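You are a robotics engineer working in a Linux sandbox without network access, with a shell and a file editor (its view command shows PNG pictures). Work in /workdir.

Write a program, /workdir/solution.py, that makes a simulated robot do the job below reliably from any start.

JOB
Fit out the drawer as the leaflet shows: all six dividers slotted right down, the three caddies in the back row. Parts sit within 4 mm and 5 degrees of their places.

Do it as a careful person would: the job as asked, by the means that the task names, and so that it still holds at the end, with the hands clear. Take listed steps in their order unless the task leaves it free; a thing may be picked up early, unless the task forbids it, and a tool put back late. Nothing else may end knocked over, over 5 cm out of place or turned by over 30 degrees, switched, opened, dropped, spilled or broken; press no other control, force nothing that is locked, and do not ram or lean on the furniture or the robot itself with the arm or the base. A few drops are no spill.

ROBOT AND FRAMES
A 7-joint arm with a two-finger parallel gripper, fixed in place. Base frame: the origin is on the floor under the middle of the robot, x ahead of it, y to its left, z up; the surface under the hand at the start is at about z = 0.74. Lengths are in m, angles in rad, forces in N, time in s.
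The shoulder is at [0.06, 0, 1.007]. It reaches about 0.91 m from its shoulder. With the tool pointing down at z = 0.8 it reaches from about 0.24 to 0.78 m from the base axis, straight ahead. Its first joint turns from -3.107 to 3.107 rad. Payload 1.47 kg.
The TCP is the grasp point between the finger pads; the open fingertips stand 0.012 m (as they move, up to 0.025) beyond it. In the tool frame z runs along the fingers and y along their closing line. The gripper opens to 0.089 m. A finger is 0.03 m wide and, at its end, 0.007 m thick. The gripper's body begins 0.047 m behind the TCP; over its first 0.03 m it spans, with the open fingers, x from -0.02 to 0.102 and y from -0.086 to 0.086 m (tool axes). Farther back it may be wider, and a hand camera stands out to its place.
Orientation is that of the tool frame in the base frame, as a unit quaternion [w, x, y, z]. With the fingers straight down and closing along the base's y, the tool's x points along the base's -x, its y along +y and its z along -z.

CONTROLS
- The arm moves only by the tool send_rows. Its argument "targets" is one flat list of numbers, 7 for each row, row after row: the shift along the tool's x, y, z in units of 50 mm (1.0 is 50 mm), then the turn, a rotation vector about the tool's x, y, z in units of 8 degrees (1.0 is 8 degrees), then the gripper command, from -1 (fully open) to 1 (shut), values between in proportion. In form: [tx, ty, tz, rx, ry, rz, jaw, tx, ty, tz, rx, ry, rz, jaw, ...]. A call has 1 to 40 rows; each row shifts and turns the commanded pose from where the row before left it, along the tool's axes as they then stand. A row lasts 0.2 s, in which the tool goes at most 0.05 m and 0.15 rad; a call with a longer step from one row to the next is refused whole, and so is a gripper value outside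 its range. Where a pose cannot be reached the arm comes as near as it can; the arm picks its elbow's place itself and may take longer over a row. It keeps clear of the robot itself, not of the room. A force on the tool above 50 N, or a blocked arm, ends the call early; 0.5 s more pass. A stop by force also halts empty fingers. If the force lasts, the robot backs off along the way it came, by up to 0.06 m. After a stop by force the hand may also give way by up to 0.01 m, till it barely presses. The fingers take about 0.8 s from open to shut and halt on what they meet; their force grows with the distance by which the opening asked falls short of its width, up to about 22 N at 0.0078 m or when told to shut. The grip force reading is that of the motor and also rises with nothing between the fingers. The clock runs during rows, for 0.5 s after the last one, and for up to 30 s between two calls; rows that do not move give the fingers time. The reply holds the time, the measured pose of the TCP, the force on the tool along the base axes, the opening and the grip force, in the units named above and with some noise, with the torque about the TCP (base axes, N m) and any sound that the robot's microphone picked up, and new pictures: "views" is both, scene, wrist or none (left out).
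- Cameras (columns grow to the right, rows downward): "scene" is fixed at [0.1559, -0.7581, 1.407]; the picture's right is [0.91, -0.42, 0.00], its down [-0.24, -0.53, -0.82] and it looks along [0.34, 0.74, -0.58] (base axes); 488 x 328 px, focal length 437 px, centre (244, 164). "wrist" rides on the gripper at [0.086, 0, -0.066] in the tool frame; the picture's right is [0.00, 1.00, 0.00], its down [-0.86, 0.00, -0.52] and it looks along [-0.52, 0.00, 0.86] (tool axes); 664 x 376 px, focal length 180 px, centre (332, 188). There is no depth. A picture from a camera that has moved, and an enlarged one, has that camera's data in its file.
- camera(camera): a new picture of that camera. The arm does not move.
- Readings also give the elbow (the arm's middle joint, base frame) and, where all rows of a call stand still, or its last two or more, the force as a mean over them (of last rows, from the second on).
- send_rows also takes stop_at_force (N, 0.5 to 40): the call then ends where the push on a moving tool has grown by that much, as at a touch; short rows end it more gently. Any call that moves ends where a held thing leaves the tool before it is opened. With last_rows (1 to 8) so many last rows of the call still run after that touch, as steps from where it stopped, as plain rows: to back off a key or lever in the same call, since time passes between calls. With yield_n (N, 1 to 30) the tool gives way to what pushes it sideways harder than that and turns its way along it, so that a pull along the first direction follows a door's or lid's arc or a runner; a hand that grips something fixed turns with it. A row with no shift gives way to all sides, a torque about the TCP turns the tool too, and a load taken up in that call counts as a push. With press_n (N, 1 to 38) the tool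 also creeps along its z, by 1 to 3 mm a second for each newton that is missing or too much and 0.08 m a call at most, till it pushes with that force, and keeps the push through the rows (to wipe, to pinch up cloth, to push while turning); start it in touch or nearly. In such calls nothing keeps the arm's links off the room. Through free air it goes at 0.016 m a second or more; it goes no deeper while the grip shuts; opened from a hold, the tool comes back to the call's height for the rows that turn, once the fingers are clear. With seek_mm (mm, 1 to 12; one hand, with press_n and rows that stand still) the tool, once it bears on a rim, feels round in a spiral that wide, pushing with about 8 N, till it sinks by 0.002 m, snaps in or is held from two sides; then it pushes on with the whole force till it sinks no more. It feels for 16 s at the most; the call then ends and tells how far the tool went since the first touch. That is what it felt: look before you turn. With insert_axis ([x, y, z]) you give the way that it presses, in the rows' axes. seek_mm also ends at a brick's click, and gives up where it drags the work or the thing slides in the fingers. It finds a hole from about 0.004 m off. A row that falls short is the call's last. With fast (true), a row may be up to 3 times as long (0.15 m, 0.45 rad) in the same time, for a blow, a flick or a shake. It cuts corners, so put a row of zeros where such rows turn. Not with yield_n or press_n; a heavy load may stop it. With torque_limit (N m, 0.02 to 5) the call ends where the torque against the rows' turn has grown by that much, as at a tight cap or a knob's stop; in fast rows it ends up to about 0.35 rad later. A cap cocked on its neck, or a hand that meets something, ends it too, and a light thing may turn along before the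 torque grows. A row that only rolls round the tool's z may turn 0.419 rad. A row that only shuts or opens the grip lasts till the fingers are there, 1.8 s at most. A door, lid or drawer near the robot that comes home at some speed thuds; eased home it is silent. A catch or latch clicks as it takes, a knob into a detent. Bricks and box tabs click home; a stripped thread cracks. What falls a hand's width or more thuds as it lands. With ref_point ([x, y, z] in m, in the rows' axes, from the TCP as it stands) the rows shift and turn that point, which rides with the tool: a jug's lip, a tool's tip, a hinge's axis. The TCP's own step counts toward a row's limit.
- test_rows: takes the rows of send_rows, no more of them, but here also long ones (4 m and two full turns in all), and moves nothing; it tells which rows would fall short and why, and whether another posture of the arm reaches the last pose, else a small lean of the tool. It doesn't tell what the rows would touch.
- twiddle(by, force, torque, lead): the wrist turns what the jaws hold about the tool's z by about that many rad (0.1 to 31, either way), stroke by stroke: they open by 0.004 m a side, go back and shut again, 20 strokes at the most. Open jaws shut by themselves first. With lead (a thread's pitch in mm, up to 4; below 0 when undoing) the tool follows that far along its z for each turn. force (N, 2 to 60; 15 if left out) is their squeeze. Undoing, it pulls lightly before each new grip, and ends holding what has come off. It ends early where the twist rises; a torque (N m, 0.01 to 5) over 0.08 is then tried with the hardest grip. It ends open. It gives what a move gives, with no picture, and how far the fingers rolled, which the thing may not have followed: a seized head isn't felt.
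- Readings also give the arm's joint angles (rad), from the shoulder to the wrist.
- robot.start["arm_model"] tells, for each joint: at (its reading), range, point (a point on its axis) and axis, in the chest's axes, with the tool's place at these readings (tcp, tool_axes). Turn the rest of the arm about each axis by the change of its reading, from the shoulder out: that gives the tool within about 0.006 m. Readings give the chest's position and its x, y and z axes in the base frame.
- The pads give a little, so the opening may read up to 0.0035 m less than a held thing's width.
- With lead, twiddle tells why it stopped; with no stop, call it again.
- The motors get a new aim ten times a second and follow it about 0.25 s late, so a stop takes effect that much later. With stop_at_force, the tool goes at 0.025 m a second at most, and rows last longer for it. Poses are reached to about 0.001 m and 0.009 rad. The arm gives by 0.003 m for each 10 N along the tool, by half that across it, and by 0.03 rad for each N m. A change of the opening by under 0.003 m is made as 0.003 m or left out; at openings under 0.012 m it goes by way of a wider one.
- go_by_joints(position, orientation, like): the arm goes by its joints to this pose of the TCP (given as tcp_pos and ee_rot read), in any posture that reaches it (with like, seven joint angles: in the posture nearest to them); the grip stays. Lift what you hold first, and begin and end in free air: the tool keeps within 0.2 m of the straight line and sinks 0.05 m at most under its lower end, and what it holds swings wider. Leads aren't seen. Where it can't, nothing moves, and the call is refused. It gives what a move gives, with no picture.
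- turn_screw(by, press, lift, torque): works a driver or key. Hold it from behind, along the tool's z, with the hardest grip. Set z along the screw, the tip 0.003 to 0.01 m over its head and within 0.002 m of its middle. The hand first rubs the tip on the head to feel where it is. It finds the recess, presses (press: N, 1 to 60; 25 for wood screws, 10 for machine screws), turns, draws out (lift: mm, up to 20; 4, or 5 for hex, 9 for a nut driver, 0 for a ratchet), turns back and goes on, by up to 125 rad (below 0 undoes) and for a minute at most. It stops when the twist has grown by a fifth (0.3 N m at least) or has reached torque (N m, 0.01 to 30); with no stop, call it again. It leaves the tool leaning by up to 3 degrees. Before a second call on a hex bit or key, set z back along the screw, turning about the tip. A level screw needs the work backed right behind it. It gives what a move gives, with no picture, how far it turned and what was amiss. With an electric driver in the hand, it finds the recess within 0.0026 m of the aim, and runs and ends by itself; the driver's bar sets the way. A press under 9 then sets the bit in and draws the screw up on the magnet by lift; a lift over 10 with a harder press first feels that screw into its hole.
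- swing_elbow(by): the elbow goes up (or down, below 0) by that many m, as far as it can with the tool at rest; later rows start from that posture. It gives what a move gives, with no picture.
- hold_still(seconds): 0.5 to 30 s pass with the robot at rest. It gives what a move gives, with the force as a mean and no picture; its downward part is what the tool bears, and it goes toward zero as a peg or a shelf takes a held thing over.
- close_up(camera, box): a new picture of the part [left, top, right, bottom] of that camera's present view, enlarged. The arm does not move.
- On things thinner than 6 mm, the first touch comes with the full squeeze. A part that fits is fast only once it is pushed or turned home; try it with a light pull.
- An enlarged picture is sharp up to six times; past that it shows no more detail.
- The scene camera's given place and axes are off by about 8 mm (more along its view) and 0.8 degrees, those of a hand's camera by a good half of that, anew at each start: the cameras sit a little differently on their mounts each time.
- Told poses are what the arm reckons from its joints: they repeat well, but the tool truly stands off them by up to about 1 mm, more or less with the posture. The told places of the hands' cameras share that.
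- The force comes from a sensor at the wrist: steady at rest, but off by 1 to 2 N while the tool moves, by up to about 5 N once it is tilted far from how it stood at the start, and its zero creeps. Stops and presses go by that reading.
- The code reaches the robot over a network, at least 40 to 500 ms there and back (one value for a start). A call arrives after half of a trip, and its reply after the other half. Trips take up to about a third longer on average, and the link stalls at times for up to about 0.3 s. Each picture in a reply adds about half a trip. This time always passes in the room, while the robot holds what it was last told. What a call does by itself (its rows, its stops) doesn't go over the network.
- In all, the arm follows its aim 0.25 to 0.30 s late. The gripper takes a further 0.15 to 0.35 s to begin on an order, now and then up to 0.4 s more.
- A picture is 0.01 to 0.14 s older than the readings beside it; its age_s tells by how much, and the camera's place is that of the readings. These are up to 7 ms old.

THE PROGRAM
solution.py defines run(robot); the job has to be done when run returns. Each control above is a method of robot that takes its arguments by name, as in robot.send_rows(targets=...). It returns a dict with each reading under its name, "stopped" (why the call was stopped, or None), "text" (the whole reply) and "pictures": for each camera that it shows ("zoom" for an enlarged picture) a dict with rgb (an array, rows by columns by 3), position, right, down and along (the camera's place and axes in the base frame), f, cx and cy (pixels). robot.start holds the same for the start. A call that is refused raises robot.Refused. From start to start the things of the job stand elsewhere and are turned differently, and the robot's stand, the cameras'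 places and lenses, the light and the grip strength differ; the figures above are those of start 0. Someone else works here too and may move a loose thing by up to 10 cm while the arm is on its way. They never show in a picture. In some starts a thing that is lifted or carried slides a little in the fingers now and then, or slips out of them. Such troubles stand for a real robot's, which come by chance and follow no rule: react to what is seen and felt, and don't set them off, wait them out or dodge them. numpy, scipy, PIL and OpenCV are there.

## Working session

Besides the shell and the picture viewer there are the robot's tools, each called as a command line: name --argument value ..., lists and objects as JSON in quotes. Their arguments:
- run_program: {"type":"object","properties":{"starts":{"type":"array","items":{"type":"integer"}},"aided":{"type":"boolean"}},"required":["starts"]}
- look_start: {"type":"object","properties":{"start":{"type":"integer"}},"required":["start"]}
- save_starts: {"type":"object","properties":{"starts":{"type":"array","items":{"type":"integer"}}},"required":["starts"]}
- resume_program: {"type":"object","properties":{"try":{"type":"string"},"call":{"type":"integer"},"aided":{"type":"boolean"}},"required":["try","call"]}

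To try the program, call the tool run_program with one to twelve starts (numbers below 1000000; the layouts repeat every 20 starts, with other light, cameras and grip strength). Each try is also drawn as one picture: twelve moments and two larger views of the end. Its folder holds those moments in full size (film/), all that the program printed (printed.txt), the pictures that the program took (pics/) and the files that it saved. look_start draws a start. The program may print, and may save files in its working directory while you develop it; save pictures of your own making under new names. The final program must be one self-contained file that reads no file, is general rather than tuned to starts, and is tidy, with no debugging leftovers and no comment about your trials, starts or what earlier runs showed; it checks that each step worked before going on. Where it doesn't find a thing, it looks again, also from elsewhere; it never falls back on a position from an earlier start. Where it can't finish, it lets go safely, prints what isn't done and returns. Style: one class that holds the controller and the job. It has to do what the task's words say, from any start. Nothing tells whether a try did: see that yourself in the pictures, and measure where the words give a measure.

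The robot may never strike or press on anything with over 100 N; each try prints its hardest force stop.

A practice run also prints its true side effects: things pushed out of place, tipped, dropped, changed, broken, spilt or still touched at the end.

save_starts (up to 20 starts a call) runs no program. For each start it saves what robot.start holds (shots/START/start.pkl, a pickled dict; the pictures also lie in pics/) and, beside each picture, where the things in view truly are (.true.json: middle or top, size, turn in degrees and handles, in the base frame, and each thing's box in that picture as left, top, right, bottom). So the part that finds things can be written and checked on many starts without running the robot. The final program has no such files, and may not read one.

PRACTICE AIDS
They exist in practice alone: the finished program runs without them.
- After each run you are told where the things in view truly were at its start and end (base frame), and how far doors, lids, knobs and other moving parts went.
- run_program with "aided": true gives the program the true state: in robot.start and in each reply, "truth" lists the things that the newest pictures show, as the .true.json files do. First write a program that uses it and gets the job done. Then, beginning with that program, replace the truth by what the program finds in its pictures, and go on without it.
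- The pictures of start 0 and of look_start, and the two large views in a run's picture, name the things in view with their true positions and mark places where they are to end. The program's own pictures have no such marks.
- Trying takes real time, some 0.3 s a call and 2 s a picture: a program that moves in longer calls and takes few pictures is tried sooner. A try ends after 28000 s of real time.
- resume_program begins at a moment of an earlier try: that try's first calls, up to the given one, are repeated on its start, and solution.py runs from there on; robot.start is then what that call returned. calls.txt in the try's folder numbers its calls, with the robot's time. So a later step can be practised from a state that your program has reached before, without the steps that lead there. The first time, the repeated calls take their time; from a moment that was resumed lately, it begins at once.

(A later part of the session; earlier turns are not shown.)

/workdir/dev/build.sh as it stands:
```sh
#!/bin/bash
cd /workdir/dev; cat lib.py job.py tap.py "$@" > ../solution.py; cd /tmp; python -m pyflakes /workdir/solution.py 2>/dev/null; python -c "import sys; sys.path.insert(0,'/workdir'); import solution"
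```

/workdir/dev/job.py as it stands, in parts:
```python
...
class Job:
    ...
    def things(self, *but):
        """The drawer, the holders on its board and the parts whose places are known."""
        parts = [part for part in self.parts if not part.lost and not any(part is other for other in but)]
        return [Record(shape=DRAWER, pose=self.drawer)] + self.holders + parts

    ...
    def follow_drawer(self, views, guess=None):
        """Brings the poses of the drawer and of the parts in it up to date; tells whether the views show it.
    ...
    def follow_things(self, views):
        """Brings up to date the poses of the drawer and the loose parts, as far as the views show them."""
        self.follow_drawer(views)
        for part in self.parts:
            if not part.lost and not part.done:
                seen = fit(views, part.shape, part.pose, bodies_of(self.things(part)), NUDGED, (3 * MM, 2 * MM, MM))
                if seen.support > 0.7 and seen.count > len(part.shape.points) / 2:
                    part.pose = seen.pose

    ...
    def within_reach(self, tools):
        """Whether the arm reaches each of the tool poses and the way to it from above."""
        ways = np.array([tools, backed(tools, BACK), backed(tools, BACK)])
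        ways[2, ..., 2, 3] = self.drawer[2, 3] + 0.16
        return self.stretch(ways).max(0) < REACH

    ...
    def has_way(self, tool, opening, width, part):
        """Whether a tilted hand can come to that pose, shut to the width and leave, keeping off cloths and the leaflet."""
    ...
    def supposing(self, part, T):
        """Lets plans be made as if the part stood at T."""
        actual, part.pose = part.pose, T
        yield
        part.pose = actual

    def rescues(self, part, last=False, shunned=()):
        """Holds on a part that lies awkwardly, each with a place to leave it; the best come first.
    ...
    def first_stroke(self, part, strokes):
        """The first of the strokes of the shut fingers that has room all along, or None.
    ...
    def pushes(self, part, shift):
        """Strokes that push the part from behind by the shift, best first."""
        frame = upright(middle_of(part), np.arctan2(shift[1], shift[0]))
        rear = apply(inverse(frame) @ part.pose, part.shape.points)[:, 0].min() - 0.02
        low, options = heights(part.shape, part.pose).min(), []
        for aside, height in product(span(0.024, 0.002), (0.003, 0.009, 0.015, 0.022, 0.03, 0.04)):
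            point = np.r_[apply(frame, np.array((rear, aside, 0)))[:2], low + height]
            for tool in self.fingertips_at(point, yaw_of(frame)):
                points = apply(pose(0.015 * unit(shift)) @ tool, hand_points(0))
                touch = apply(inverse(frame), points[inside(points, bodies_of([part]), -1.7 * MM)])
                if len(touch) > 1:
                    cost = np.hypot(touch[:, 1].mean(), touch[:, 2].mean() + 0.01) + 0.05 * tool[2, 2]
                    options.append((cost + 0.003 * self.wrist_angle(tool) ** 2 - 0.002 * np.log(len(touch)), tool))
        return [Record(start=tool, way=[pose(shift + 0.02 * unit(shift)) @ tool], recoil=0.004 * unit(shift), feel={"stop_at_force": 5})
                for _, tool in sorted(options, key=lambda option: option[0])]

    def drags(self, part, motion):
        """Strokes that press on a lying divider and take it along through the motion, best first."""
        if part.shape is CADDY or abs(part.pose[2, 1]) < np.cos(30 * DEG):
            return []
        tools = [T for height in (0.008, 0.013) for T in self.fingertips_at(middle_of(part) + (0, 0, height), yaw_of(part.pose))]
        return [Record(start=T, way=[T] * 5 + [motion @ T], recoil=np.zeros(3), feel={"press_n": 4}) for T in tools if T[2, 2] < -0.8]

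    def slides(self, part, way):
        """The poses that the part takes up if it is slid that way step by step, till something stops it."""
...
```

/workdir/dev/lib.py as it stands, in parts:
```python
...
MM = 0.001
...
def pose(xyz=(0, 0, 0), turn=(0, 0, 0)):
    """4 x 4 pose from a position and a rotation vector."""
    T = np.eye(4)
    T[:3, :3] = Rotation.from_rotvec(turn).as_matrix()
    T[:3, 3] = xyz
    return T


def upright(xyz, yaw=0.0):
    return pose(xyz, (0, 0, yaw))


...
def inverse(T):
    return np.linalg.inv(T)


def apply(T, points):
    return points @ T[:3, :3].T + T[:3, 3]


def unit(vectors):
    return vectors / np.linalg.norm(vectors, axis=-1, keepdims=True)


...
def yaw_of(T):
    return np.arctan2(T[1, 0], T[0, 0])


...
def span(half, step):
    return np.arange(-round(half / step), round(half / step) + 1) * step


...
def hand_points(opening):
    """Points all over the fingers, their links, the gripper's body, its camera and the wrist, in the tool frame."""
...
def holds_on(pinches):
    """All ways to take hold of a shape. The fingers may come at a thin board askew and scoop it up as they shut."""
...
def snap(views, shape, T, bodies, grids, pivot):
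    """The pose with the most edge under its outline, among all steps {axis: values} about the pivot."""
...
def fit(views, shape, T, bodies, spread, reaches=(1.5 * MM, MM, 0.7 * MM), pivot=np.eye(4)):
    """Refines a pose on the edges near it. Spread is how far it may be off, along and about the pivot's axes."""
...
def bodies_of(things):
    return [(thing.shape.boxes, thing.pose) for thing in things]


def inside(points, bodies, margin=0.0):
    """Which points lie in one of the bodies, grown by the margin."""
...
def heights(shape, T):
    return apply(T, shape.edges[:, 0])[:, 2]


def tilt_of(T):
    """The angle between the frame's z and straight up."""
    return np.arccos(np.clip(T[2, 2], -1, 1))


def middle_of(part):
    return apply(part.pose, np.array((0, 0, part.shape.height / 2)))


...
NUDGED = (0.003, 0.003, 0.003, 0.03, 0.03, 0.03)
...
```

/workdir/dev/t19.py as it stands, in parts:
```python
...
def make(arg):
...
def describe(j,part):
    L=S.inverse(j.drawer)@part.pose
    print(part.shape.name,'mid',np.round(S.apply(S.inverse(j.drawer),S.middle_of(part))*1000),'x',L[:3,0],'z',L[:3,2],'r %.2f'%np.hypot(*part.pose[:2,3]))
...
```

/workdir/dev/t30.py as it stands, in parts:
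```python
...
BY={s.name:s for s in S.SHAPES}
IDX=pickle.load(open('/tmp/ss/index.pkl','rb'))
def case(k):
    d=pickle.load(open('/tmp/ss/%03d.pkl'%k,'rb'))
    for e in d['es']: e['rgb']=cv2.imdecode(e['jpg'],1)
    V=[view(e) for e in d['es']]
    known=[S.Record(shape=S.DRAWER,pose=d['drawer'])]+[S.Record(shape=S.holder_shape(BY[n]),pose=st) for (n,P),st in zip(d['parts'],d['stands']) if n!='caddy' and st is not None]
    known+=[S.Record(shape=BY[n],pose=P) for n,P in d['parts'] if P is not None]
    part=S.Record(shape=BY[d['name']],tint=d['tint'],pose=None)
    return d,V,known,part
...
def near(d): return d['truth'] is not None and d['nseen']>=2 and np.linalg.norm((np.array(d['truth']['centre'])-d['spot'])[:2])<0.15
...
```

```bash
cd /workdir/dev; export OMP_NUM_THREADS=1 OPENBLAS_NUM_THREADS=1; python mksearch.py | tail -c 200; cat > t34.py <<'EOF'
from t30 import *
for k,d in enumerate(IDX):
    if not near(d): continue
    if not (d['name'].startswith('long') or d['name'].startswith('midd')): continue
    if d['name'].startswith('midd') and k%4: continue
    d,V,known,part=case(k); out=''
    for t in d['es'][1]['truth']:
        if t['name'] not in BY: continue
        c=[x for x in known if x.shape.name==t['name'] and np.linalg.norm(S.middle_of(x)-t['centre'])<0.006]
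        if not c or abs(S.apply(S.inverse(d['drawer']),np.array(t['centre']))[1])<0.15: continue
        x=c[0]; B=S.bodies_of([o for o in known if o is not x])
        g=S.snap(V,x.shape,x.pose,B,{0:S.span(0.002,0.001),1:S.span(0.001,0.001),3:S.span(0.12,0.015)},np.eye(4))
        f=S.fit(V,x.shape,g,B,S.NUDGED)
        if t.get('tilt',0)>1 or S.tilt_of(f.pose)>0.03: out+=' | %s true %d old %.0f new %.0f s %.2f n %d'%(t['name'][:4],t.get('tilt',0),S.tilt_of(x.pose)/S.DEG,S.tilt_of(f.pose)/S.DEG,f.support,f.count)
    if out: print(k,d['run'],d['call'],out)
EOF
python t34.py
```

```text
 039_start6 2; 039_start7 2; 039_start8 1; 046_start1 6; 046_start10 10; 046_start12 16; 046_start18 54; 046_start5 39; 046_start7 32; 047_start1 15; 047_start10 8; 047_start12 10; 047_start7 18; 256
6 029_start29 96  | full true 0 old 0 new 7 s 0.00 n 0 | midd true 6 old 0 new 7 s 0.09 n 42 | shor true 0 old 0 new 4 s 0.12 n 38 | shor true 0 old 0 new 8 s 0.11 n 31
7 029_start29 125  | full true 0 old 0 new 7 s 0.00 n 0 | midd true 6 old 0 new 7 s 0.10 n 47 | shor true 0 old 0 new 3 s 0.06 n 15 | shor true 0 old 0 new 7 s 0.07 n 18
8 030_start21 73  | shor true 0 old 0 new 3 s 1.00 n 3 | shor true 0 old 0 new 7 s 0.00 n 0
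19 039_start1 111  | midd true 0 old 1 new 7 s 0.00 n 0 | shor true 0 old 0 new 7 s 0.00 n 0 | shor true 0 old 0 new 7 s 0.00 n 0
26 039_start2 74  | full true 4 old 0 new 4 s 0.54 n 336 | midd true 0 old 0 new 7 s 0.00 n 0 | shor true 0 old 0 new 7 s 0.00 n 0 | shor true 0 old 0 new 7 s 0.00 n 0
27 039_start2 91  | full true 5 old 0 new 6 s 0.72 n 415 | midd true 0 old 0 new 7 s 0.00 n 0 | shor true 0 old 0 new 7 s 0.00 n 0 | shor true 0 old 0 new 7 s 0.00 n 0
31 039_start4 74  | full true 3 old 0 new 4 s 0.71 n 455 | midd true 0 old 0 new 7 s 0.00 n 0 | shor true 0 old 0 new 7 s 0.00 n 0 | shor true 0 old 0 new 7 s 0.00 n 0
32 039_start4 80  | full true 3 old 0 new 2 s 0.59 n 340 | midd true 0 old 0 new 7 s 0.00 n 0 | shor true 0 old 0 new 7 s 0.00 n 0 | shor true 0 old 0 new 7 s 0.00 n 0
33 039_start4 97  | full true 5 old 0 new 5 s 0.73 n 376 | midd true 0 old 0 new 7 s 0.00 n 0 | shor true 0 old 0 new 7 s 0.00 n 0 | shor true 0 old 0 new 7 s 0.00 n 0
38 039_start5 74  | full true 3 old 3 new 3 s 0.84 n 520 | midd true 0 old 0 new 7 s 0.00 n 0 | shor true 0 old 0 new 7 s 0.00 n 0 | shor true 0 old 0 new 7 s 0.00 n 0
39 039_start5 80  | full true 3 old 3 new 1 s 0.64 n 357 | midd true 0 old 0 new 7 s 0.00 n 0 | shor true 0 old 0 new 7 s 0.00 n 0 | shor true 0 old 0 new 7 s 0.00 n 0
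40 039_start5 97  | full true 4 old 3 new 4 s 0.67 n 341 | midd true 0 old 0 new 7 s 0.00 n 0 | shor true 0 old 0 new 7 s 0.00 n 0 | shor true 0 old 0 new 7 s 0.00 n 0
41 039_start5 124  | full true 5 old 5 new 5 s 0.92 n 293 | shor true 0 old 0 new 3 s 0.02 n 4
42 039_start5 149  | full true 5 old 5 new 5 s 0.96 n 157 | midd true 0 old 0 new 7 s 0.00 n 0 | shor true 0 old 0 new 7 s 0.00 n 0 | shor true 0 old 0 new 6 s 0.07 n 4
43 039_start6 74  | midd true 0 old 0 new 7 s 0.00 n 0 | shor true 0 old 0 new 7 s 0.00 n 0 | shor true 0 old 0 new 7 s 0.00 n 0
44 039_start6 99  | midd true 0 old 0 new 7 s 0.00 n 0 | shor true 0 old 0 new 7 s 0.00 n 0 | shor true 0 old 0 new 7 s 0.00 n 0
45 039_start7 42  | midd true 0 old 0 new 7 s 0.00 n 0 | shor true 0 old 0 new 7 s 0.00 n 0 | shor true 0 old 0 new 7 s 0.00 n 0
46 039_start7 59  | midd true 0 old 0 new 7 s 0.00 n 0 | shor true 0 old 0 new 7 s 0.00 n 0 | shor true 0 old 0 new 7 s 0.00 n 0
47 039_start8 74  | shor true 0 old 0 new 7 s 0.00 n 0
48 046_start1 42  | full true 5 old 0 new 4 s 0.81 n 505 | midd true 0 old 0 new 7 s 0.00 n 0 | shor true 0 old 0 new 7 s 0.00 n 0 | shor true 0 old 0 new 7 s 0.00 n 0
49 046_start1 48  | full true 5 old 0 new 4 s 0.86 n 506 | midd true 0 old 0 new 7 s 0.00 n 0 | shor true 0 old 0 new 7 s 0.00 n 0 | shor true 0 old 0 new 7 s 0.00 n 0
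54 046_start10 42  | midd true 0 old 0 new 2 s 0.96 n 126 | shor true 0 old 0 new 7 s 0.00 n 0
55 046_start10 111  | full true 5 old 0 new 5 s 0.76 n 436 | midd true 0 old 0 new 2 s 0.96 n 80 | shor true 0 old 0 new 7 s 0.60 n 3 | shor true 0 old 0 new 7 s 0.00 n 0
56 046_start10 117  | full true 5 old 0 new 6 s 0.82 n 464 | midd true 0 old 0 new 7 s 0.00 n 0 | shor true 0 old 0 new 7 s 0.00 n 0 | shor true 0 old 0 new 7 s 0.00 n 0
57 046_start10 134  | full true 5 old 0 new 5 s 0.81 n 471 | midd true 0 old 0 new 7 s 0.00 n 0 | shor true 0 old 0 new 7 s 0.00 n 0 | shor true 0 old 0 new 7 s 0.00 n 0
58 046_start10 144  | full true 5 old 0 new 6 s 0.89 n 507 | midd true 0 old 0 new 7 s 0.00 n 0 | shor true 0 old 0 new 7 s 0.00 n 0 | shor true 0 old 0 new 7 s 0.00 n 0
64 046_start12 42  | full true 4 old 0 new 5 s 0.71 n 380 | midd true 0 old 0 new 2 s 0.89 n 8 | shor true 0 old 0 new 6 s 1.00 n 8 | shor true 0 old 0 new 7 s 0.00 n 0
65 046_start12 59  | full true 5 old 0 new 3 s 0.72 n 374 | midd true 0 old 0 new 7 s 0.00 n 0 | shor true 0 old 0 new 7 s 0.00 n 0 | shor true 0 old 0 new 7 s 0.00 n 0
66 046_start12 129  | full true 5 old 0 new 5 s 0.87 n 474 | midd true 0 old 0 new 3 s 1.00 n 3 | shor true 0 old 0 new 7 s 1.00 n 1 | shor true 0 old 0 new 7 s 0.00 n 0
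67 046_start12 146  | full true 5 old 0 new 5 s 0.92 n 481 | midd true 0 old 0 new 7 s 0.00 n 0 | shor true 0 old 0 new 7 s 0.00 n 0 | shor true 0 old 0 new 7 s 0.00 n 0
80 046_start18 42  | midd true 0 old 0 new 7 s 0.00 n 0 | shor true 0 old 0 new 7 s 0.00 n 0 | shor true 0 old 0 new 7 s 0.00 n 0
81 046_start18 59  | midd true 0 old 0 new 7 s 0.00 n 0 | shor true 0 old 0 new 7 s 0.00 n 0 | shor true 0 old 0 new 7 s 0.00 n 0
82 046_start18 126  | midd true 0 old 0 new 7 s 0.00 n 0 | shor true 0 old 0 new 7 s 0.00 n 0 | shor true 0 old 0 new 7 s 0.00 n 0
83 046_start18 147  | shor true 0 old 0 new 7 s 1.00 n 1 | shor true 0 old 0 new 7 s 0.00 n 0
84 046_start18 164  | midd true 0 old 0 new 7 s 0.00 n 0 | shor true 0 old 0 new 7 s 0.00 n 0 | shor true 0 old 0 new 7 s 0.00 n 0
134 046_start5 42  | midd true 0 old 0 new 7 s 0.00 n 0 | shor true 0 old 0 new 7 s 0.00 n 0 | shor true 0 old 0 new 7 s 0.00 n 0
135 046_start5 66  | full true 2 old 0 new 2 s 0.82 n 509 | midd true 0 old 0 new 7 s 0.00 n 0 | shor true 0 old 0 new 7 s 0.00 n 0 | shor true 0 old 0 new 7 s 0.00 n 0
136 046_start5 90  | full true 5 old 0 new 5 s 0.81 n 516 | midd true 0 old 0 new 7 s 0.00 n 0 | shor true 0 old 0 new 7 s 0.00 n 0 | shor true 0 old 0 new 7 s 0.00 n 0
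137 046_start5 107  | full true 5 old 0 new 4 s 0.81 n 524 | midd true 0 old 0 new 7 s 0.00 n 0 | shor true 0 old 0 new 7 s 0.00 n 0 | shor true 0 old 0 new 7 s 0.00 n 0
138 046_start5 124  | full true 5 old 0 new 4 s 0.87 n 362 | midd true 0 old 0 new 7 s 0.00 n 0 | shor true 0 old 0 new 7 s 0.00 n 0 | shor true 0 old 0 new 7 s 0.00 n 0
139 046_start5 141  | full true 5 old 0 new 4 s 0.84 n 507 | midd true 0 old 0 new 7 s 0.00 n 0 | shor true 0 old 0 new 7 s 0.00 n 0 | shor true 0 old 0 new 7 s 0.00 n 0
140 046_start5 158  | full true 5 old 0 new 5 s 0.80 n 480 | midd true 0 old 0 new 7 s 0.00 n 0 | shor true 0 old 0 new 7 s 0.00 n 0 | shor true 0 old 0 new 7 s 0.00 n 0
141 046_start5 175  | full true 5 old 0 new 4 s 0.81 n 483 | midd true 0 old 0 new 7 s 0.00 n 0 | shor true 0 old 0 new 7 s 0.00 n 0 | shor true 0 old 0 new 7 s 0.00 n 0
142 046_start5 192  | full true 5 old 0 new 4 s 0.78 n 476 | midd true 0 old 0 new 7 s 0.00 n 0 | shor true 0 old 0 new 7 s 0.00 n 0 | shor true 0 old 0 new 7 s 0.00 n 0
143 046_start5 209  | full true 5 old 0 new 4 s 0.79 n 483 | midd true 0 old 0 new 7 s 0.00 n 0 | shor true 0 old 0 new 7 s 0.00 n 0 | shor true 0 old 0 new 7 s 0.00 n 0
144 046_start5 226  | full true 5 old 0 new 4 s 0.80 n 494 | midd true 0 old 0 new 7 s 0.00 n 0 | shor true 0 old 0 new 7 s 0.00 n 0 | shor true 0 old 0 new 7 s 0.00 n 0
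145 046_start5 243  | full true 5 old 0 new 4 s 0.80 n 501 | midd true 0 old 0 new 7 s 0.00 n 0 | shor true 0 old 0 new 7 s 0.00 n 0 | shor true 0 old 0 new 7 s 0.00 n 0
146 046_start5 260  | full true 5 old 0 new 3 s 0.85 n 411 | midd true 0 old 0 new 7 s 0.00 n 0 | shor true 0 old 0 new 7 s 0.00 n 0 | shor true 0 old 0 new 7 s 0.00 n 0
147 046_start5 277  | full true 5 old 0 new 3 s 0.77 n 370 | midd true 0 old 0 new 7 s 0.00 n 0 | shor true 0 old 0 new 7 s 0.00 n 0 | shor true 0 old 0 new 7 s 0.00 n 0
148 046_start5 294  | full true 5 old 0 new 3 s 0.84 n 403 | midd true 0 old 0 new 7 s 0.00 n 0 | shor true 0 old 0 new 7 s 0.00 n 0 | shor true 0 old 0 new 7 s 0.00 n 0
149 046_start5 311  | full true 5 old 0 new 4 s 0.74 n 359 | midd true 0 old 0 new 7 s 0.00 n 0 | shor true 0 old 0 new 7 s 0.00 n 0 | shor true 0 old 0 new 7 s 0.00 n 0
150 046_start5 328  | full true 5 old 0 new 4 s 0.75 n 368 | midd true 0 old 0 new 7 s 0.00 n 0 | shor true 0 old 0 new 7 s 0.00 n 0 | shor true 0 old 0 new 7 s 0.00 n 0
151 046_start5 345  | full true 5 old 0 new 3 s 0.84 n 362 | midd true 0 old 0 new 7 s 0.00 n 0 | shor true 0 old 0 new 7 s 0.00 n 0 | shor true 0 old 0 new 7 s 0.00 n 0
152 046_start5 362  | full true 5 old 0 new 4 s 0.79 n 492 | midd true 0 old 0 new 7 s 0.00 n 0 | shor true 0 old 0 new 7 s 0.00 n 0 | shor true 0 old 0 new 7 s 0.00 n 0
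153 046_start5 379  | full true 4 old 0 new 3 s 0.87 n 399 | midd true 0 old 0 new 7 s 0.00 n 0 | shor true 0 old 0 new 7 s 0.00 n 0 | shor true 0 old 0 new 7 s 0.00 n 0
154 046_start5 396  | full true 4 old 0 new 3 s 0.84 n 386 | midd true 0 old 0 new 7 s 0.00 n 0 | shor true 0 old 0 new 7 s 0.00 n 0 | shor true 0 old 0 new 7 s 0.00 n 0
155 046_start5 413  | full true 4 old 0 new 4 s 0.82 n 333 | midd true 0 old 0 new 7 s 0.00 n 0 | shor true 0 old 0 new 7 s 0.00 n 0 | shor true 0 old 0 new 7 s 0.00 n 0
156 046_start5 500  | midd true 0 old 0 new 7 s 0.00 n 0 | shor true 0 old 0 new 7 s 0.00 n 0 | shor true 0 old 0 new 7 s 0.00 n 0
157 046_start5 517  | midd true 0 old 0 new 7 s 0.00 n 0 | shor true 0 old 0 new 7 s 0.00 n 0 | shor true 0 old 0 new 7 s 0.00 n 0
160 046_start5 674  | shor true 5 old 0 new 5 s 0.81 n 109 | shor true 5 old 0 new 5 s 0.86 n 239
164 046_start5 744  | shor true 5 old 0 new 5 s 0.92 n 83 | shor true 5 old 0 new 5 s 0.85 n 235
168 046_start5 854  | shor true 4 old 4 new 4 s 0.88 n 206 | shor true 5 old 0 new 5 s 0.90 n 263
173 046_start7 42  | full true 3 old 0 new 3 s 0.69 n 407 | midd true 0 old 0 new 7 s 0.00 n 0 | shor true 0 old 0 new 7 s 0.00 n 0 | shor true 0 old 0 new 7 s 0.00 n 0
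174 046_start7 52  | full true 3 old 0 new 3 s 0.66 n 396 | midd true 0 old 0 new 7 s 0.00 n 0 | shor true 0 old 0 new 7 s 0.00 n 0 | shor true 0 old 0 new 7 s 0.00 n 0
175 046_start7 79  | full true 3 old 3 new 3 s 0.87 n 526 | midd true 0 old 0 new 7 s 0.00 n 0 | shor true 0 old 0 new 7 s 0.00 n 0 | shor true 0 old 0 new 7 s 0.00 n 0
176 046_start7 96  | full true 2 old 2 new 2 s 0.89 n 480 | midd true 0 old 0 new 7 s 0.00 n 0 | shor true 0 old 0 new 7 s 0.00 n 0 | shor true 0 old 0 new 7 s 0.00 n 0
177 046_start7 113  | midd true 0 old 0 new 7 s 0.00 n 0 | shor true 0 old 0 new 7 s 0.00 n 0 | shor true 0 old 0 new 7 s 0.00 n 0
178 046_start7 130  | midd true 0 old 0 new 7 s 0.00 n 0 | shor true 0 old 0 new 7 s 0.00 n 0 | shor true 0 old 0 new 7 s 0.00 n 0
179 046_start7 147  | midd true 0 old 0 new 7 s 0.00 n 0 | shor true 0 old 0 new 7 s 0.00 n 0 | shor true 0 old 0 new 7 s 0.00 n 0
180 046_start7 164  | midd true 0 old 0 new 7 s 0.00 n 0 | shor true 0 old 0 new 7 s 0.00 n 0 | shor true 0 old 0 new 7 s 0.00 n 0
181 046_start7 181  | midd true 0 old 0 new 7 s 0.00 n 0 | shor true 0 old 0 new 7 s 0.00 n 0 | shor true 0 old 0 new 7 s 0.00 n 0
182 046_start7 198  | midd true 0 old 0 new 7 s 0.00 n 0 | shor true 0 old 0 new 7 s 0.00 n 0 | shor true 0 old 0 new 7 s 0.00 n 0
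183 046_start7 215  | midd true 0 old 0 new 7 s 0.00 n 0 | shor true 0 old 0 new 7 s 0.00 n 0 | shor true 0 old 0 new 7 s 0.00 n 0
184 046_start7 232  | midd true 0 old 0 new 7 s 0.00 n 0 | shor true 0 old 0 new 7 s 0.00 n 0 | shor true 0 old 0 new 7 s 0.00 n 0
185 046_start7 258  | long true 5 old 0 new 5 s 0.90 n 528 | midd true 0 old 0 new 7 s 0.00 n 0 | shor true 0 old 0 new 7 s 0.00 n 0 | shor true 0 old 0 new 7 s 0.00 n 0
186 046_start7 283  | long true 4 old 0 new 4 s 0.92 n 466 | midd true 0 old 0 new 7 s 0.00 n 0 | shor true 0 old 0 new 7 s 0.00 n 0 | shor true 0 old 0 new 7 s 0.00 n 0
187 046_start7 348  | long true 3 old 3 new 3 s 0.91 n 484 | midd true 0 old 0 new 7 s 0.00 n 0 | shor true 0 old 0 new 7 s 0.00 n 0 | shor true 0 old 0 new 7 s 0.00 n 0
188 046_start7 463  | full true 5 old 0 new 4 s 0.79 n 516 | midd true 0 old 0 new 7 s 0.00 n 0 | shor true 0 old 0 new 7 s 0.00 n 0 | shor true 0 old 0 new 7 s 0.00 n 0
205 047_start1 42  | midd true 0 old 0 new 7 s 0.00 n 0 | shor true 0 old 0 new 7 s 0.00 n 0 | shor true 0 old 0 new 7 s 0.00 n 0
206 047_start1 112  | midd true 0 old 0 new 7 s 0.00 n 0 | shor true 0 old 0 new 7 s 0.00 n 0 | shor true 0 old 0 new 7 s 0.00 n 0
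207 047_start1 130  | midd true 0 old 0 new 7 s 0.00 n 0 | shor true 0 old 0 new 7 s 0.00 n 0 | shor true 0 old 0 new 7 s 0.00 n 0
220 047_start10 42  | shor true 0 old 0 new 7 s 0.00 n 0
221 047_start10 112  | midd true 0 old 0 new 2 s 0.96 n 77 | shor true 0 old 0 new 7 s 0.33 n 1 | shor true 0 old 0 new 7 s 0.00 n 0
222 047_start10 129  | midd true 0 old 0 new 2 s 0.95 n 71 | shor true 0 old 0 new 7 s 0.00 n 0 | shor true 0 old 0 new 7 s 0.00 n 0
223 047_start10 146  | shor true 0 old 0 new 5 s 1.00 n 5 | shor true 0 old 0 new 7 s 0.00 n 0
224 047_start10 163  | midd true 0 old 0 new 2 s 0.98 n 90 | shor true 0 old 0 new 5 s 0.89 n 8 | shor true 0 old 0 new 7 s 0.00 n 0
225 047_start10 180  | shor true 0 old 0 new 7 s 1.00 n 2 | shor true 0 old 0 new 7 s 0.00 n 0
226 047_start10 197  | shor true 0 old 0 new 5 s 0.71 n 5 | shor true 0 old 0 new 7 s 0.00 n 0
227 047_start10 214  | midd true 0 old 0 new 2 s 0.77 n 63 | shor true 0 old 0 new 7 s 0.50 n 1 | shor true 0 old 0 new 7 s 0.00 n 0
228 047_start12 42  | shor true 0 old 0 new 3 s 0.88 n 7 | shor true 0 old 0 new 7 s 0.00 n 0
229 047_start12 52  | midd true 0 old 0 new 7 s 0.00 n 0 | shor true 0 old 0 new 7 s 0.00 n 0 | shor true 0 old 0 new 7 s 0.00 n 0
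230 047_start12 69  | midd true 0 old 0 new 7 s 0.00 n 0 | shor true 0 old 0 new 7 s 0.00 n 0 | shor true 0 old 0 new 7 s 0.00 n 0
231 047_start12 139  | full true 5 old 0 new 4 s 0.71 n 434 | midd true 0 old 0 new 3 s 0.50 n 1 | shor true 0 old 0 new 7 s 0.50 n 1 | shor true 0 old 0 new 7 s 0.00 n 0
232 047_start12 156  | full true 5 old 0 new 5 s 0.79 n 392 | midd true 0 old 0 new 7 s 0.00 n 0 | shor true 0 old 0 new 7 s 0.00 n 0 | shor true 0 old 0 new 7 s 0.00 n 0
233 047_start12 166  | full true 5 old 0 new 6 s 0.88 n 521 | midd true 0 old 0 new 7 s 0.00 n 0 | shor true 0 old 0 new 7 s 0.00 n 0 | shor true 0 old 0 new 7 s 0.00 n 0
238 047_start7 42  | midd true 0 old 0 new 7 s 0.00 n 0 | shor true 0 old 0 new 7 s 0.00 n 0 | shor true 0 old 0 new 7 s 0.00 n 0
239 047_start7 59  | midd true 0 old 0 new 7 s 0.00 n 0 | shor true 0 old 0 new 7 s 0.00 n 0 | shor true 0 old 0 new 7 s 0.00 n 0
240 047_start7 130  | midd true 0 old 0 new 7 s 0.00 n 0 | shor true 0 old 0 new 7 s 0.00 n 0 | shor true 0 old 0 new 7 s 0.00 n 0
241 047_start7 147  | midd true 0 old 0 new 7 s 0.00 n 0 | shor true 0 old 0 new 7 s 0.00 n 0 | shor true 0 old 0 new 7 s 0.00 n 0
242 047_start7 153  | midd true 0 old 0 new 7 s 0.00 n 0 | shor true 0 old 0 new 7 s 0.00 n 0 | shor true 0 old 0 new 7 s 0.00 n 0
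```

```bash
cd /workdir/dev; export OMP_NUM_THREADS=1 OPENBLAS_NUM_THREADS=1; python - <<'EOF'
j=open('job.py').read()
def rep(a,b):
    global j
    assert j.count(a)==1,(a,j.count(a))
    j=j.replace(a,b)
rep('''        """Brings up to date the poses of the drawer and the loose parts, as far as the views show them."""
        self.follow_drawer(views)
        for part in self.parts:
            if not part.lost and not part.done:
                seen = fit(views, part.shape, part.pose, bodies_of(self.things(part)), NUDGED, (3 * MM, 2 * MM, MM))
                if seen.support > 0.7 and''','''        """Brings up to date the poses of the drawer and of the loose parts, which may rock in their holders."""
        self.follow_drawer(views)
        grids = {0: span(0.003, MM), 1: span(0.002, MM), 3: span(0.12, 0.015)}
        for part in self.parts:
            if not part.lost and not part.done:
                bodies = bodies_of(self.things(part))
                seen = fit(views, part.shape, snap(views, part.shape, part.pose, bodies, grids, np.eye(4)), bodies, NUDGED)
                if seen.support > 0.65 and''')
rep('''        low, options = heights(part.shape, part.pose).min(), []
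''','''        low, options = heights(part.shape, part.pose).min(), []
        fingers = np.unique(hand_points(0)[np.abs(hand_points(0)[:, 1]) < 0.011], axis=0)
''')
rep("points = apply(pose(0.015 * unit(shift)) @ tool, hand_points(0))","points = apply(pose(0.015 * unit(shift)) @ tool, fingers)")
open('job.py','w').write(j)
EOF
./build.sh; cat > t35.py <<'EOF'
"""why holds are blocked"""
from t19 import *
from collections import Counter
np.set_printoptions(precision=2,suppress=True,linewidth=170)
def why(j,part):
    C=Counter(); good=[]
    for h in S.holds_on(part.shape.pinches):
        T=part.pose@h.approach; tilt=np.arccos(-T[2,2])
        if tilt>S.MAX_TILT: continue
        w=('' if j.within_reach(T) else 'far ')
        P=S.apply(T,S.hand_points(h.opening))
        if P[:,2].min()<min(j.drawer[2,3],S.heights(part.shape,part.pose).min()): w+='floor '
        w+=' '.join(sorted({('self' if t is part else t.shape.name[:5]) for t in j.things() if S.inside(P,S.bodies_of([t]),S.MM).any()}))
        if not w and not j.has_way(T,h.opening,h.width,part): w='way'
        C[(round(h.width*1000),w)]+=1
        if not w: good.append((round(h.width*1000),round(tilt/S.DEG),np.round(h.grasp[:3,3]*1000).tolist()))
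    print(C.most_common(16)); print(len(good),good[:6])
if __name__=='__main__':
  for a in sys.argv[1:]:
    j,part=make(a); describe(j,part); why(j,part)
    for k in range(4):
        way=S.upright((0,0,0),S.yaw_of(j.board)+k*np.pi/2)[:3,0]; tr=j.slides(part,way); out=''
        for n in (4,8,14,20,28,36,46):
            if n<len(tr):
                with j.supposing(part,tr[n]): out+='Y' if next(j.rescues(part),None) else '-'
        print('  way',k,len(tr),out,'push',len(P:=j.pushes(part,way*0.02)),bool(j.first_stroke(part,P)),'drag',bool(j.first_stroke(part,j.drags(part,S.pose(way*0.02)))))
EOF
python t35.py 047_start10:216 047_start1:690 047_start1:706 047_start7:690; grep -n "shove\|rescue" ../runs/047_start1/trace.txt | tail -5 | cut -c1-170;  grep -n "shove\|rescue" ../runs/047_start7/trace.txt | tail -4 | cut -c1-170
```

```text
444:  shove stop_at_force [90.   -0.   -0.09] tip [ -40.49 -180.57   21.4 ] y [-0. -1.  0.] lean 0 to [ 120.72 -192.83    2.24] 47
445:   stop 688 1350.3 MAIN/do_step/shove/move stopped in row 8: the force on the tool changed by as much a []
453:  shove stop_at_force [90.   -0.   -0.09] tip [ -37.22 -180.1    21.2 ] y [-0. -1.  0.] lean 0 to [ 123.2  -194.52    2.52] 49
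462:  rescue cost -14 rest tilt 0 [-48.54 227.01   0.47] w 55 open 0.063 tilts [15, 15] tcp [  0.   -32.79  33.33] z [ 0.    0.26 -0.97]
474:  rescue cost -19 rest tilt 0 [ 24.62 227.23   0.33] w 6 open 0.014 tilts [0, 0] tcp [ 0.   0.  68.5] z [ 0.  0. -1.]
351:  rescue cost 19 rest tilt 0 [  2.9  229.12   0.2 ] w 6 open 0.023 tilts [35, 15] tcp [-33.54   0.    46.82] z [ 0.26  0.   -0.97]
398:  rescue cost -19 rest tilt 0 [ 24.76 228.26   0.18] w 6 open 0.014 tilts [0, 0] tcp [ 0.   0.  68.5] z [ 0.  0. -1.]
410:  rescue cost -2 rest tilt 0 [ 0. 47. 62.] w 55 open 0.063 tilts [15, 15] tcp [  0.   -32.79  33.33] z [ 0.    0.26 -0.97]
421:  shove stop_at_force [90.   -0.   -0.04] tip [ -42.71 -179.28   21.13] y [-0. -1.  0.] lean 0 to [ 120.52 -191.71    1.36] 45Traceback (most recent call last):
  File "/workdir/dev/t35.py", line 20, in <module>
    j,part=make(a); describe(j,part); why(j,part)
           ~~~~^^^
  File "/workdir/dev/t19.py", line 17, in make
    T=S.find_lost(V,spot,part,known,j.board)[0].pose
      ~~~~~~~~~~~~~~~~~~~~~~~~~~~~~~~~~~~~~~^^^
IndexError: list index out of range
```

```bash
cd /workdir; ls -la dev/*.py dev/*.sh | head -60; wc -l dev/lib.py dev/job.py solution.py; cat dev/build.sh; ls runs | tail -8
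```

```text
-rw-r--r-- 1 agent agent   680 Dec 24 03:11 dev/addtint.py
-rwxr-xr-x 1 agent agent   210 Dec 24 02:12 dev/build.sh
-rw-r--r-- 1 agent agent 13760 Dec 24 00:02 dev/core.py
-rw-r--r-- 1 agent agent  1649 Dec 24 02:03 dev/data.py
-rw-r--r-- 1 agent agent  1596 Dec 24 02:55 dev/drop1.py
-rw-r--r-- 1 agent agent  1120 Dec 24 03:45 dev/drop2.py
-rw-r--r-- 1 agent agent  1186 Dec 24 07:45 dev/drop3.py
-rw-r--r-- 1 agent agent  1842 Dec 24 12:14 dev/drop4.py
-rwxr-xr-x 1 agent agent   356 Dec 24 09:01 dev/ev.sh
-rw-r--r-- 1 agent agent 16651 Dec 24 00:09 dev/exp1.py
-rw-r--r-- 1 agent agent 15000 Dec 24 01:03 dev/exp2.py
-rw-r--r-- 1 agent agent 14137 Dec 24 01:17 dev/exp3.py
-rw-r--r-- 1 agent agent  1235 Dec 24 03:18 dev/exp4.py
-rw-r--r-- 1 agent agent  1052 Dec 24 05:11 dev/exp5.py
-rw-r--r-- 1 agent agent   780 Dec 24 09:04 dev/exp6.py
-rw-r--r-- 1 agent agent   850 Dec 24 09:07 dev/exp7.py
-rw-r--r-- 1 agent agent  2172 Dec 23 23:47 dev/fit1.py
-rw-r--r-- 1 agent agent  2154 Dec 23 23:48 dev/fit2.py
-rw-r--r-- 1 agent agent  1692 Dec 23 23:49 dev/fit3.py
-rw-r--r-- 1 agent agent   750 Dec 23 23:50 dev/fit4.py
-rw-r--r-- 1 agent agent  1039 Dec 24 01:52 dev/fitcaddy.py
-rw-r--r-- 1 agent agent  3679 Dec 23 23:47 dev/geo.py
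-rw-r--r-- 1 agent agent   780 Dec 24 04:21 dev/grip.py
-rw-r--r-- 1 agent agent 50502 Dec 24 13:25 dev/job.py
-rw-r--r-- 1 agent agent 21988 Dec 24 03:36 dev/job_v1.py
-rw-r--r-- 1 agent agent 32933 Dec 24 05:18 dev/job_v2.py
-rw-r--r-- 1 agent agent 43236 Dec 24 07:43 dev/job_v3.py
-rw-r--r-- 1 agent agent 44472 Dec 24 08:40 dev/job_v4.py
-rw-r--r-- 1 agent agent 50275 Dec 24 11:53 dev/job_v5.py
-rw-r--r-- 1 agent agent 40396 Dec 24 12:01 dev/lib.py
-rw-r--r-- 1 agent agent 34797 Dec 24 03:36 dev/lib_v1.py
-rw-r--r-- 1 agent agent 36554 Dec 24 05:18 dev/lib_v2.py
-rw-r--r-- 1 agent agent 37293 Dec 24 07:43 dev/lib_v3.py
-rw-r--r-- 1 agent agent 37293 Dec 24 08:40 dev/lib_v4.py
-rw-r--r-- 1 agent agent 38541 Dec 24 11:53 dev/lib_v5.py
-rw-r--r-- 1 agent agent   834 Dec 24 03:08 dev/mkdrops.py
-rw-r--r-- 1 agent agent  2119 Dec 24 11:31 dev/mksearch.py
-rw-r--r-- 1 agent agent   443 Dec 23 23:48 dev/o1.py
-rw-r--r-- 1 agent agent   625 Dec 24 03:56 dev/pics.py
-rw-r--r-- 1 agent agent  1011 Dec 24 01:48 dev/port.py
-rw-r--r-- 1 agent agent   880 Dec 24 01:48 dev/port2.py
-rw-r--r-- 1 agent agent  1226 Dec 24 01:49 dev/port3.py
-rw-r--r-- 1 agent agent 18097 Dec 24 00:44 dev/proto.py
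-rw-r--r-- 1 agent agent   939 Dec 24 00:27 dev/show.py
-rw-r--r-- 1 agent agent  5106 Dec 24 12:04 dev/sim.py
-rw-r--r-- 1 agent agent  2817 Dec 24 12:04 dev/state.py
-rw-r--r-- 1 agent agent   732 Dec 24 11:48 dev/strokes.py
-rw-r--r-- 1 agent agent  1030 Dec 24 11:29 dev/sum.py
-rw-r--r-- 1 agent agent   966 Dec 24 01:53 dev/t1.py
-rw-r--r-- 1 agent agent  2142 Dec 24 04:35 dev/t10.py
-rw-r--r-- 1 agent agent   940 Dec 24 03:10 dev/t11.py
-rw-r--r-- 1 agent agent  1013 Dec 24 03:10 dev/t12.py
-rw-r--r-- 1 agent agent   847 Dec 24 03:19 dev/t13.py
-rw-r--r-- 1 agent agent  1682 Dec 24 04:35 dev/t14.py
-rw-r--r-- 1 agent agent   619 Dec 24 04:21 dev/t15.py
-rw-r--r-- 1 agent agent  1334 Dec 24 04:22 dev/t16.py
-rw-r--r-- 1 agent agent   409 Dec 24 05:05 dev/t17.py
-rw-r--r-- 1 agent agent  1037 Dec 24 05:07 dev/t18.py
-rw-r--r-- 1 agent agent  1880 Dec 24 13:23 dev/t19.py
-rw-r--r-- 1 agent agent   826 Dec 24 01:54 dev/t2.py
   822 dev/lib.py
   859 dev/job.py
  1732 solution.py
  3413 total
#!/bin/bash
cd /workdir/dev; cat lib.py job.py tap.py "$@" > ../solution.py; cd /tmp; python -m pyflakes /workdir/solution.py 2>/dev/null; python -c "import sys; sys.path.insert(0,'/workdir'); import solution"
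046_start12
046_start18
046_start5
046_start7
047_start1
047_start10
047_start12
047_start7
```

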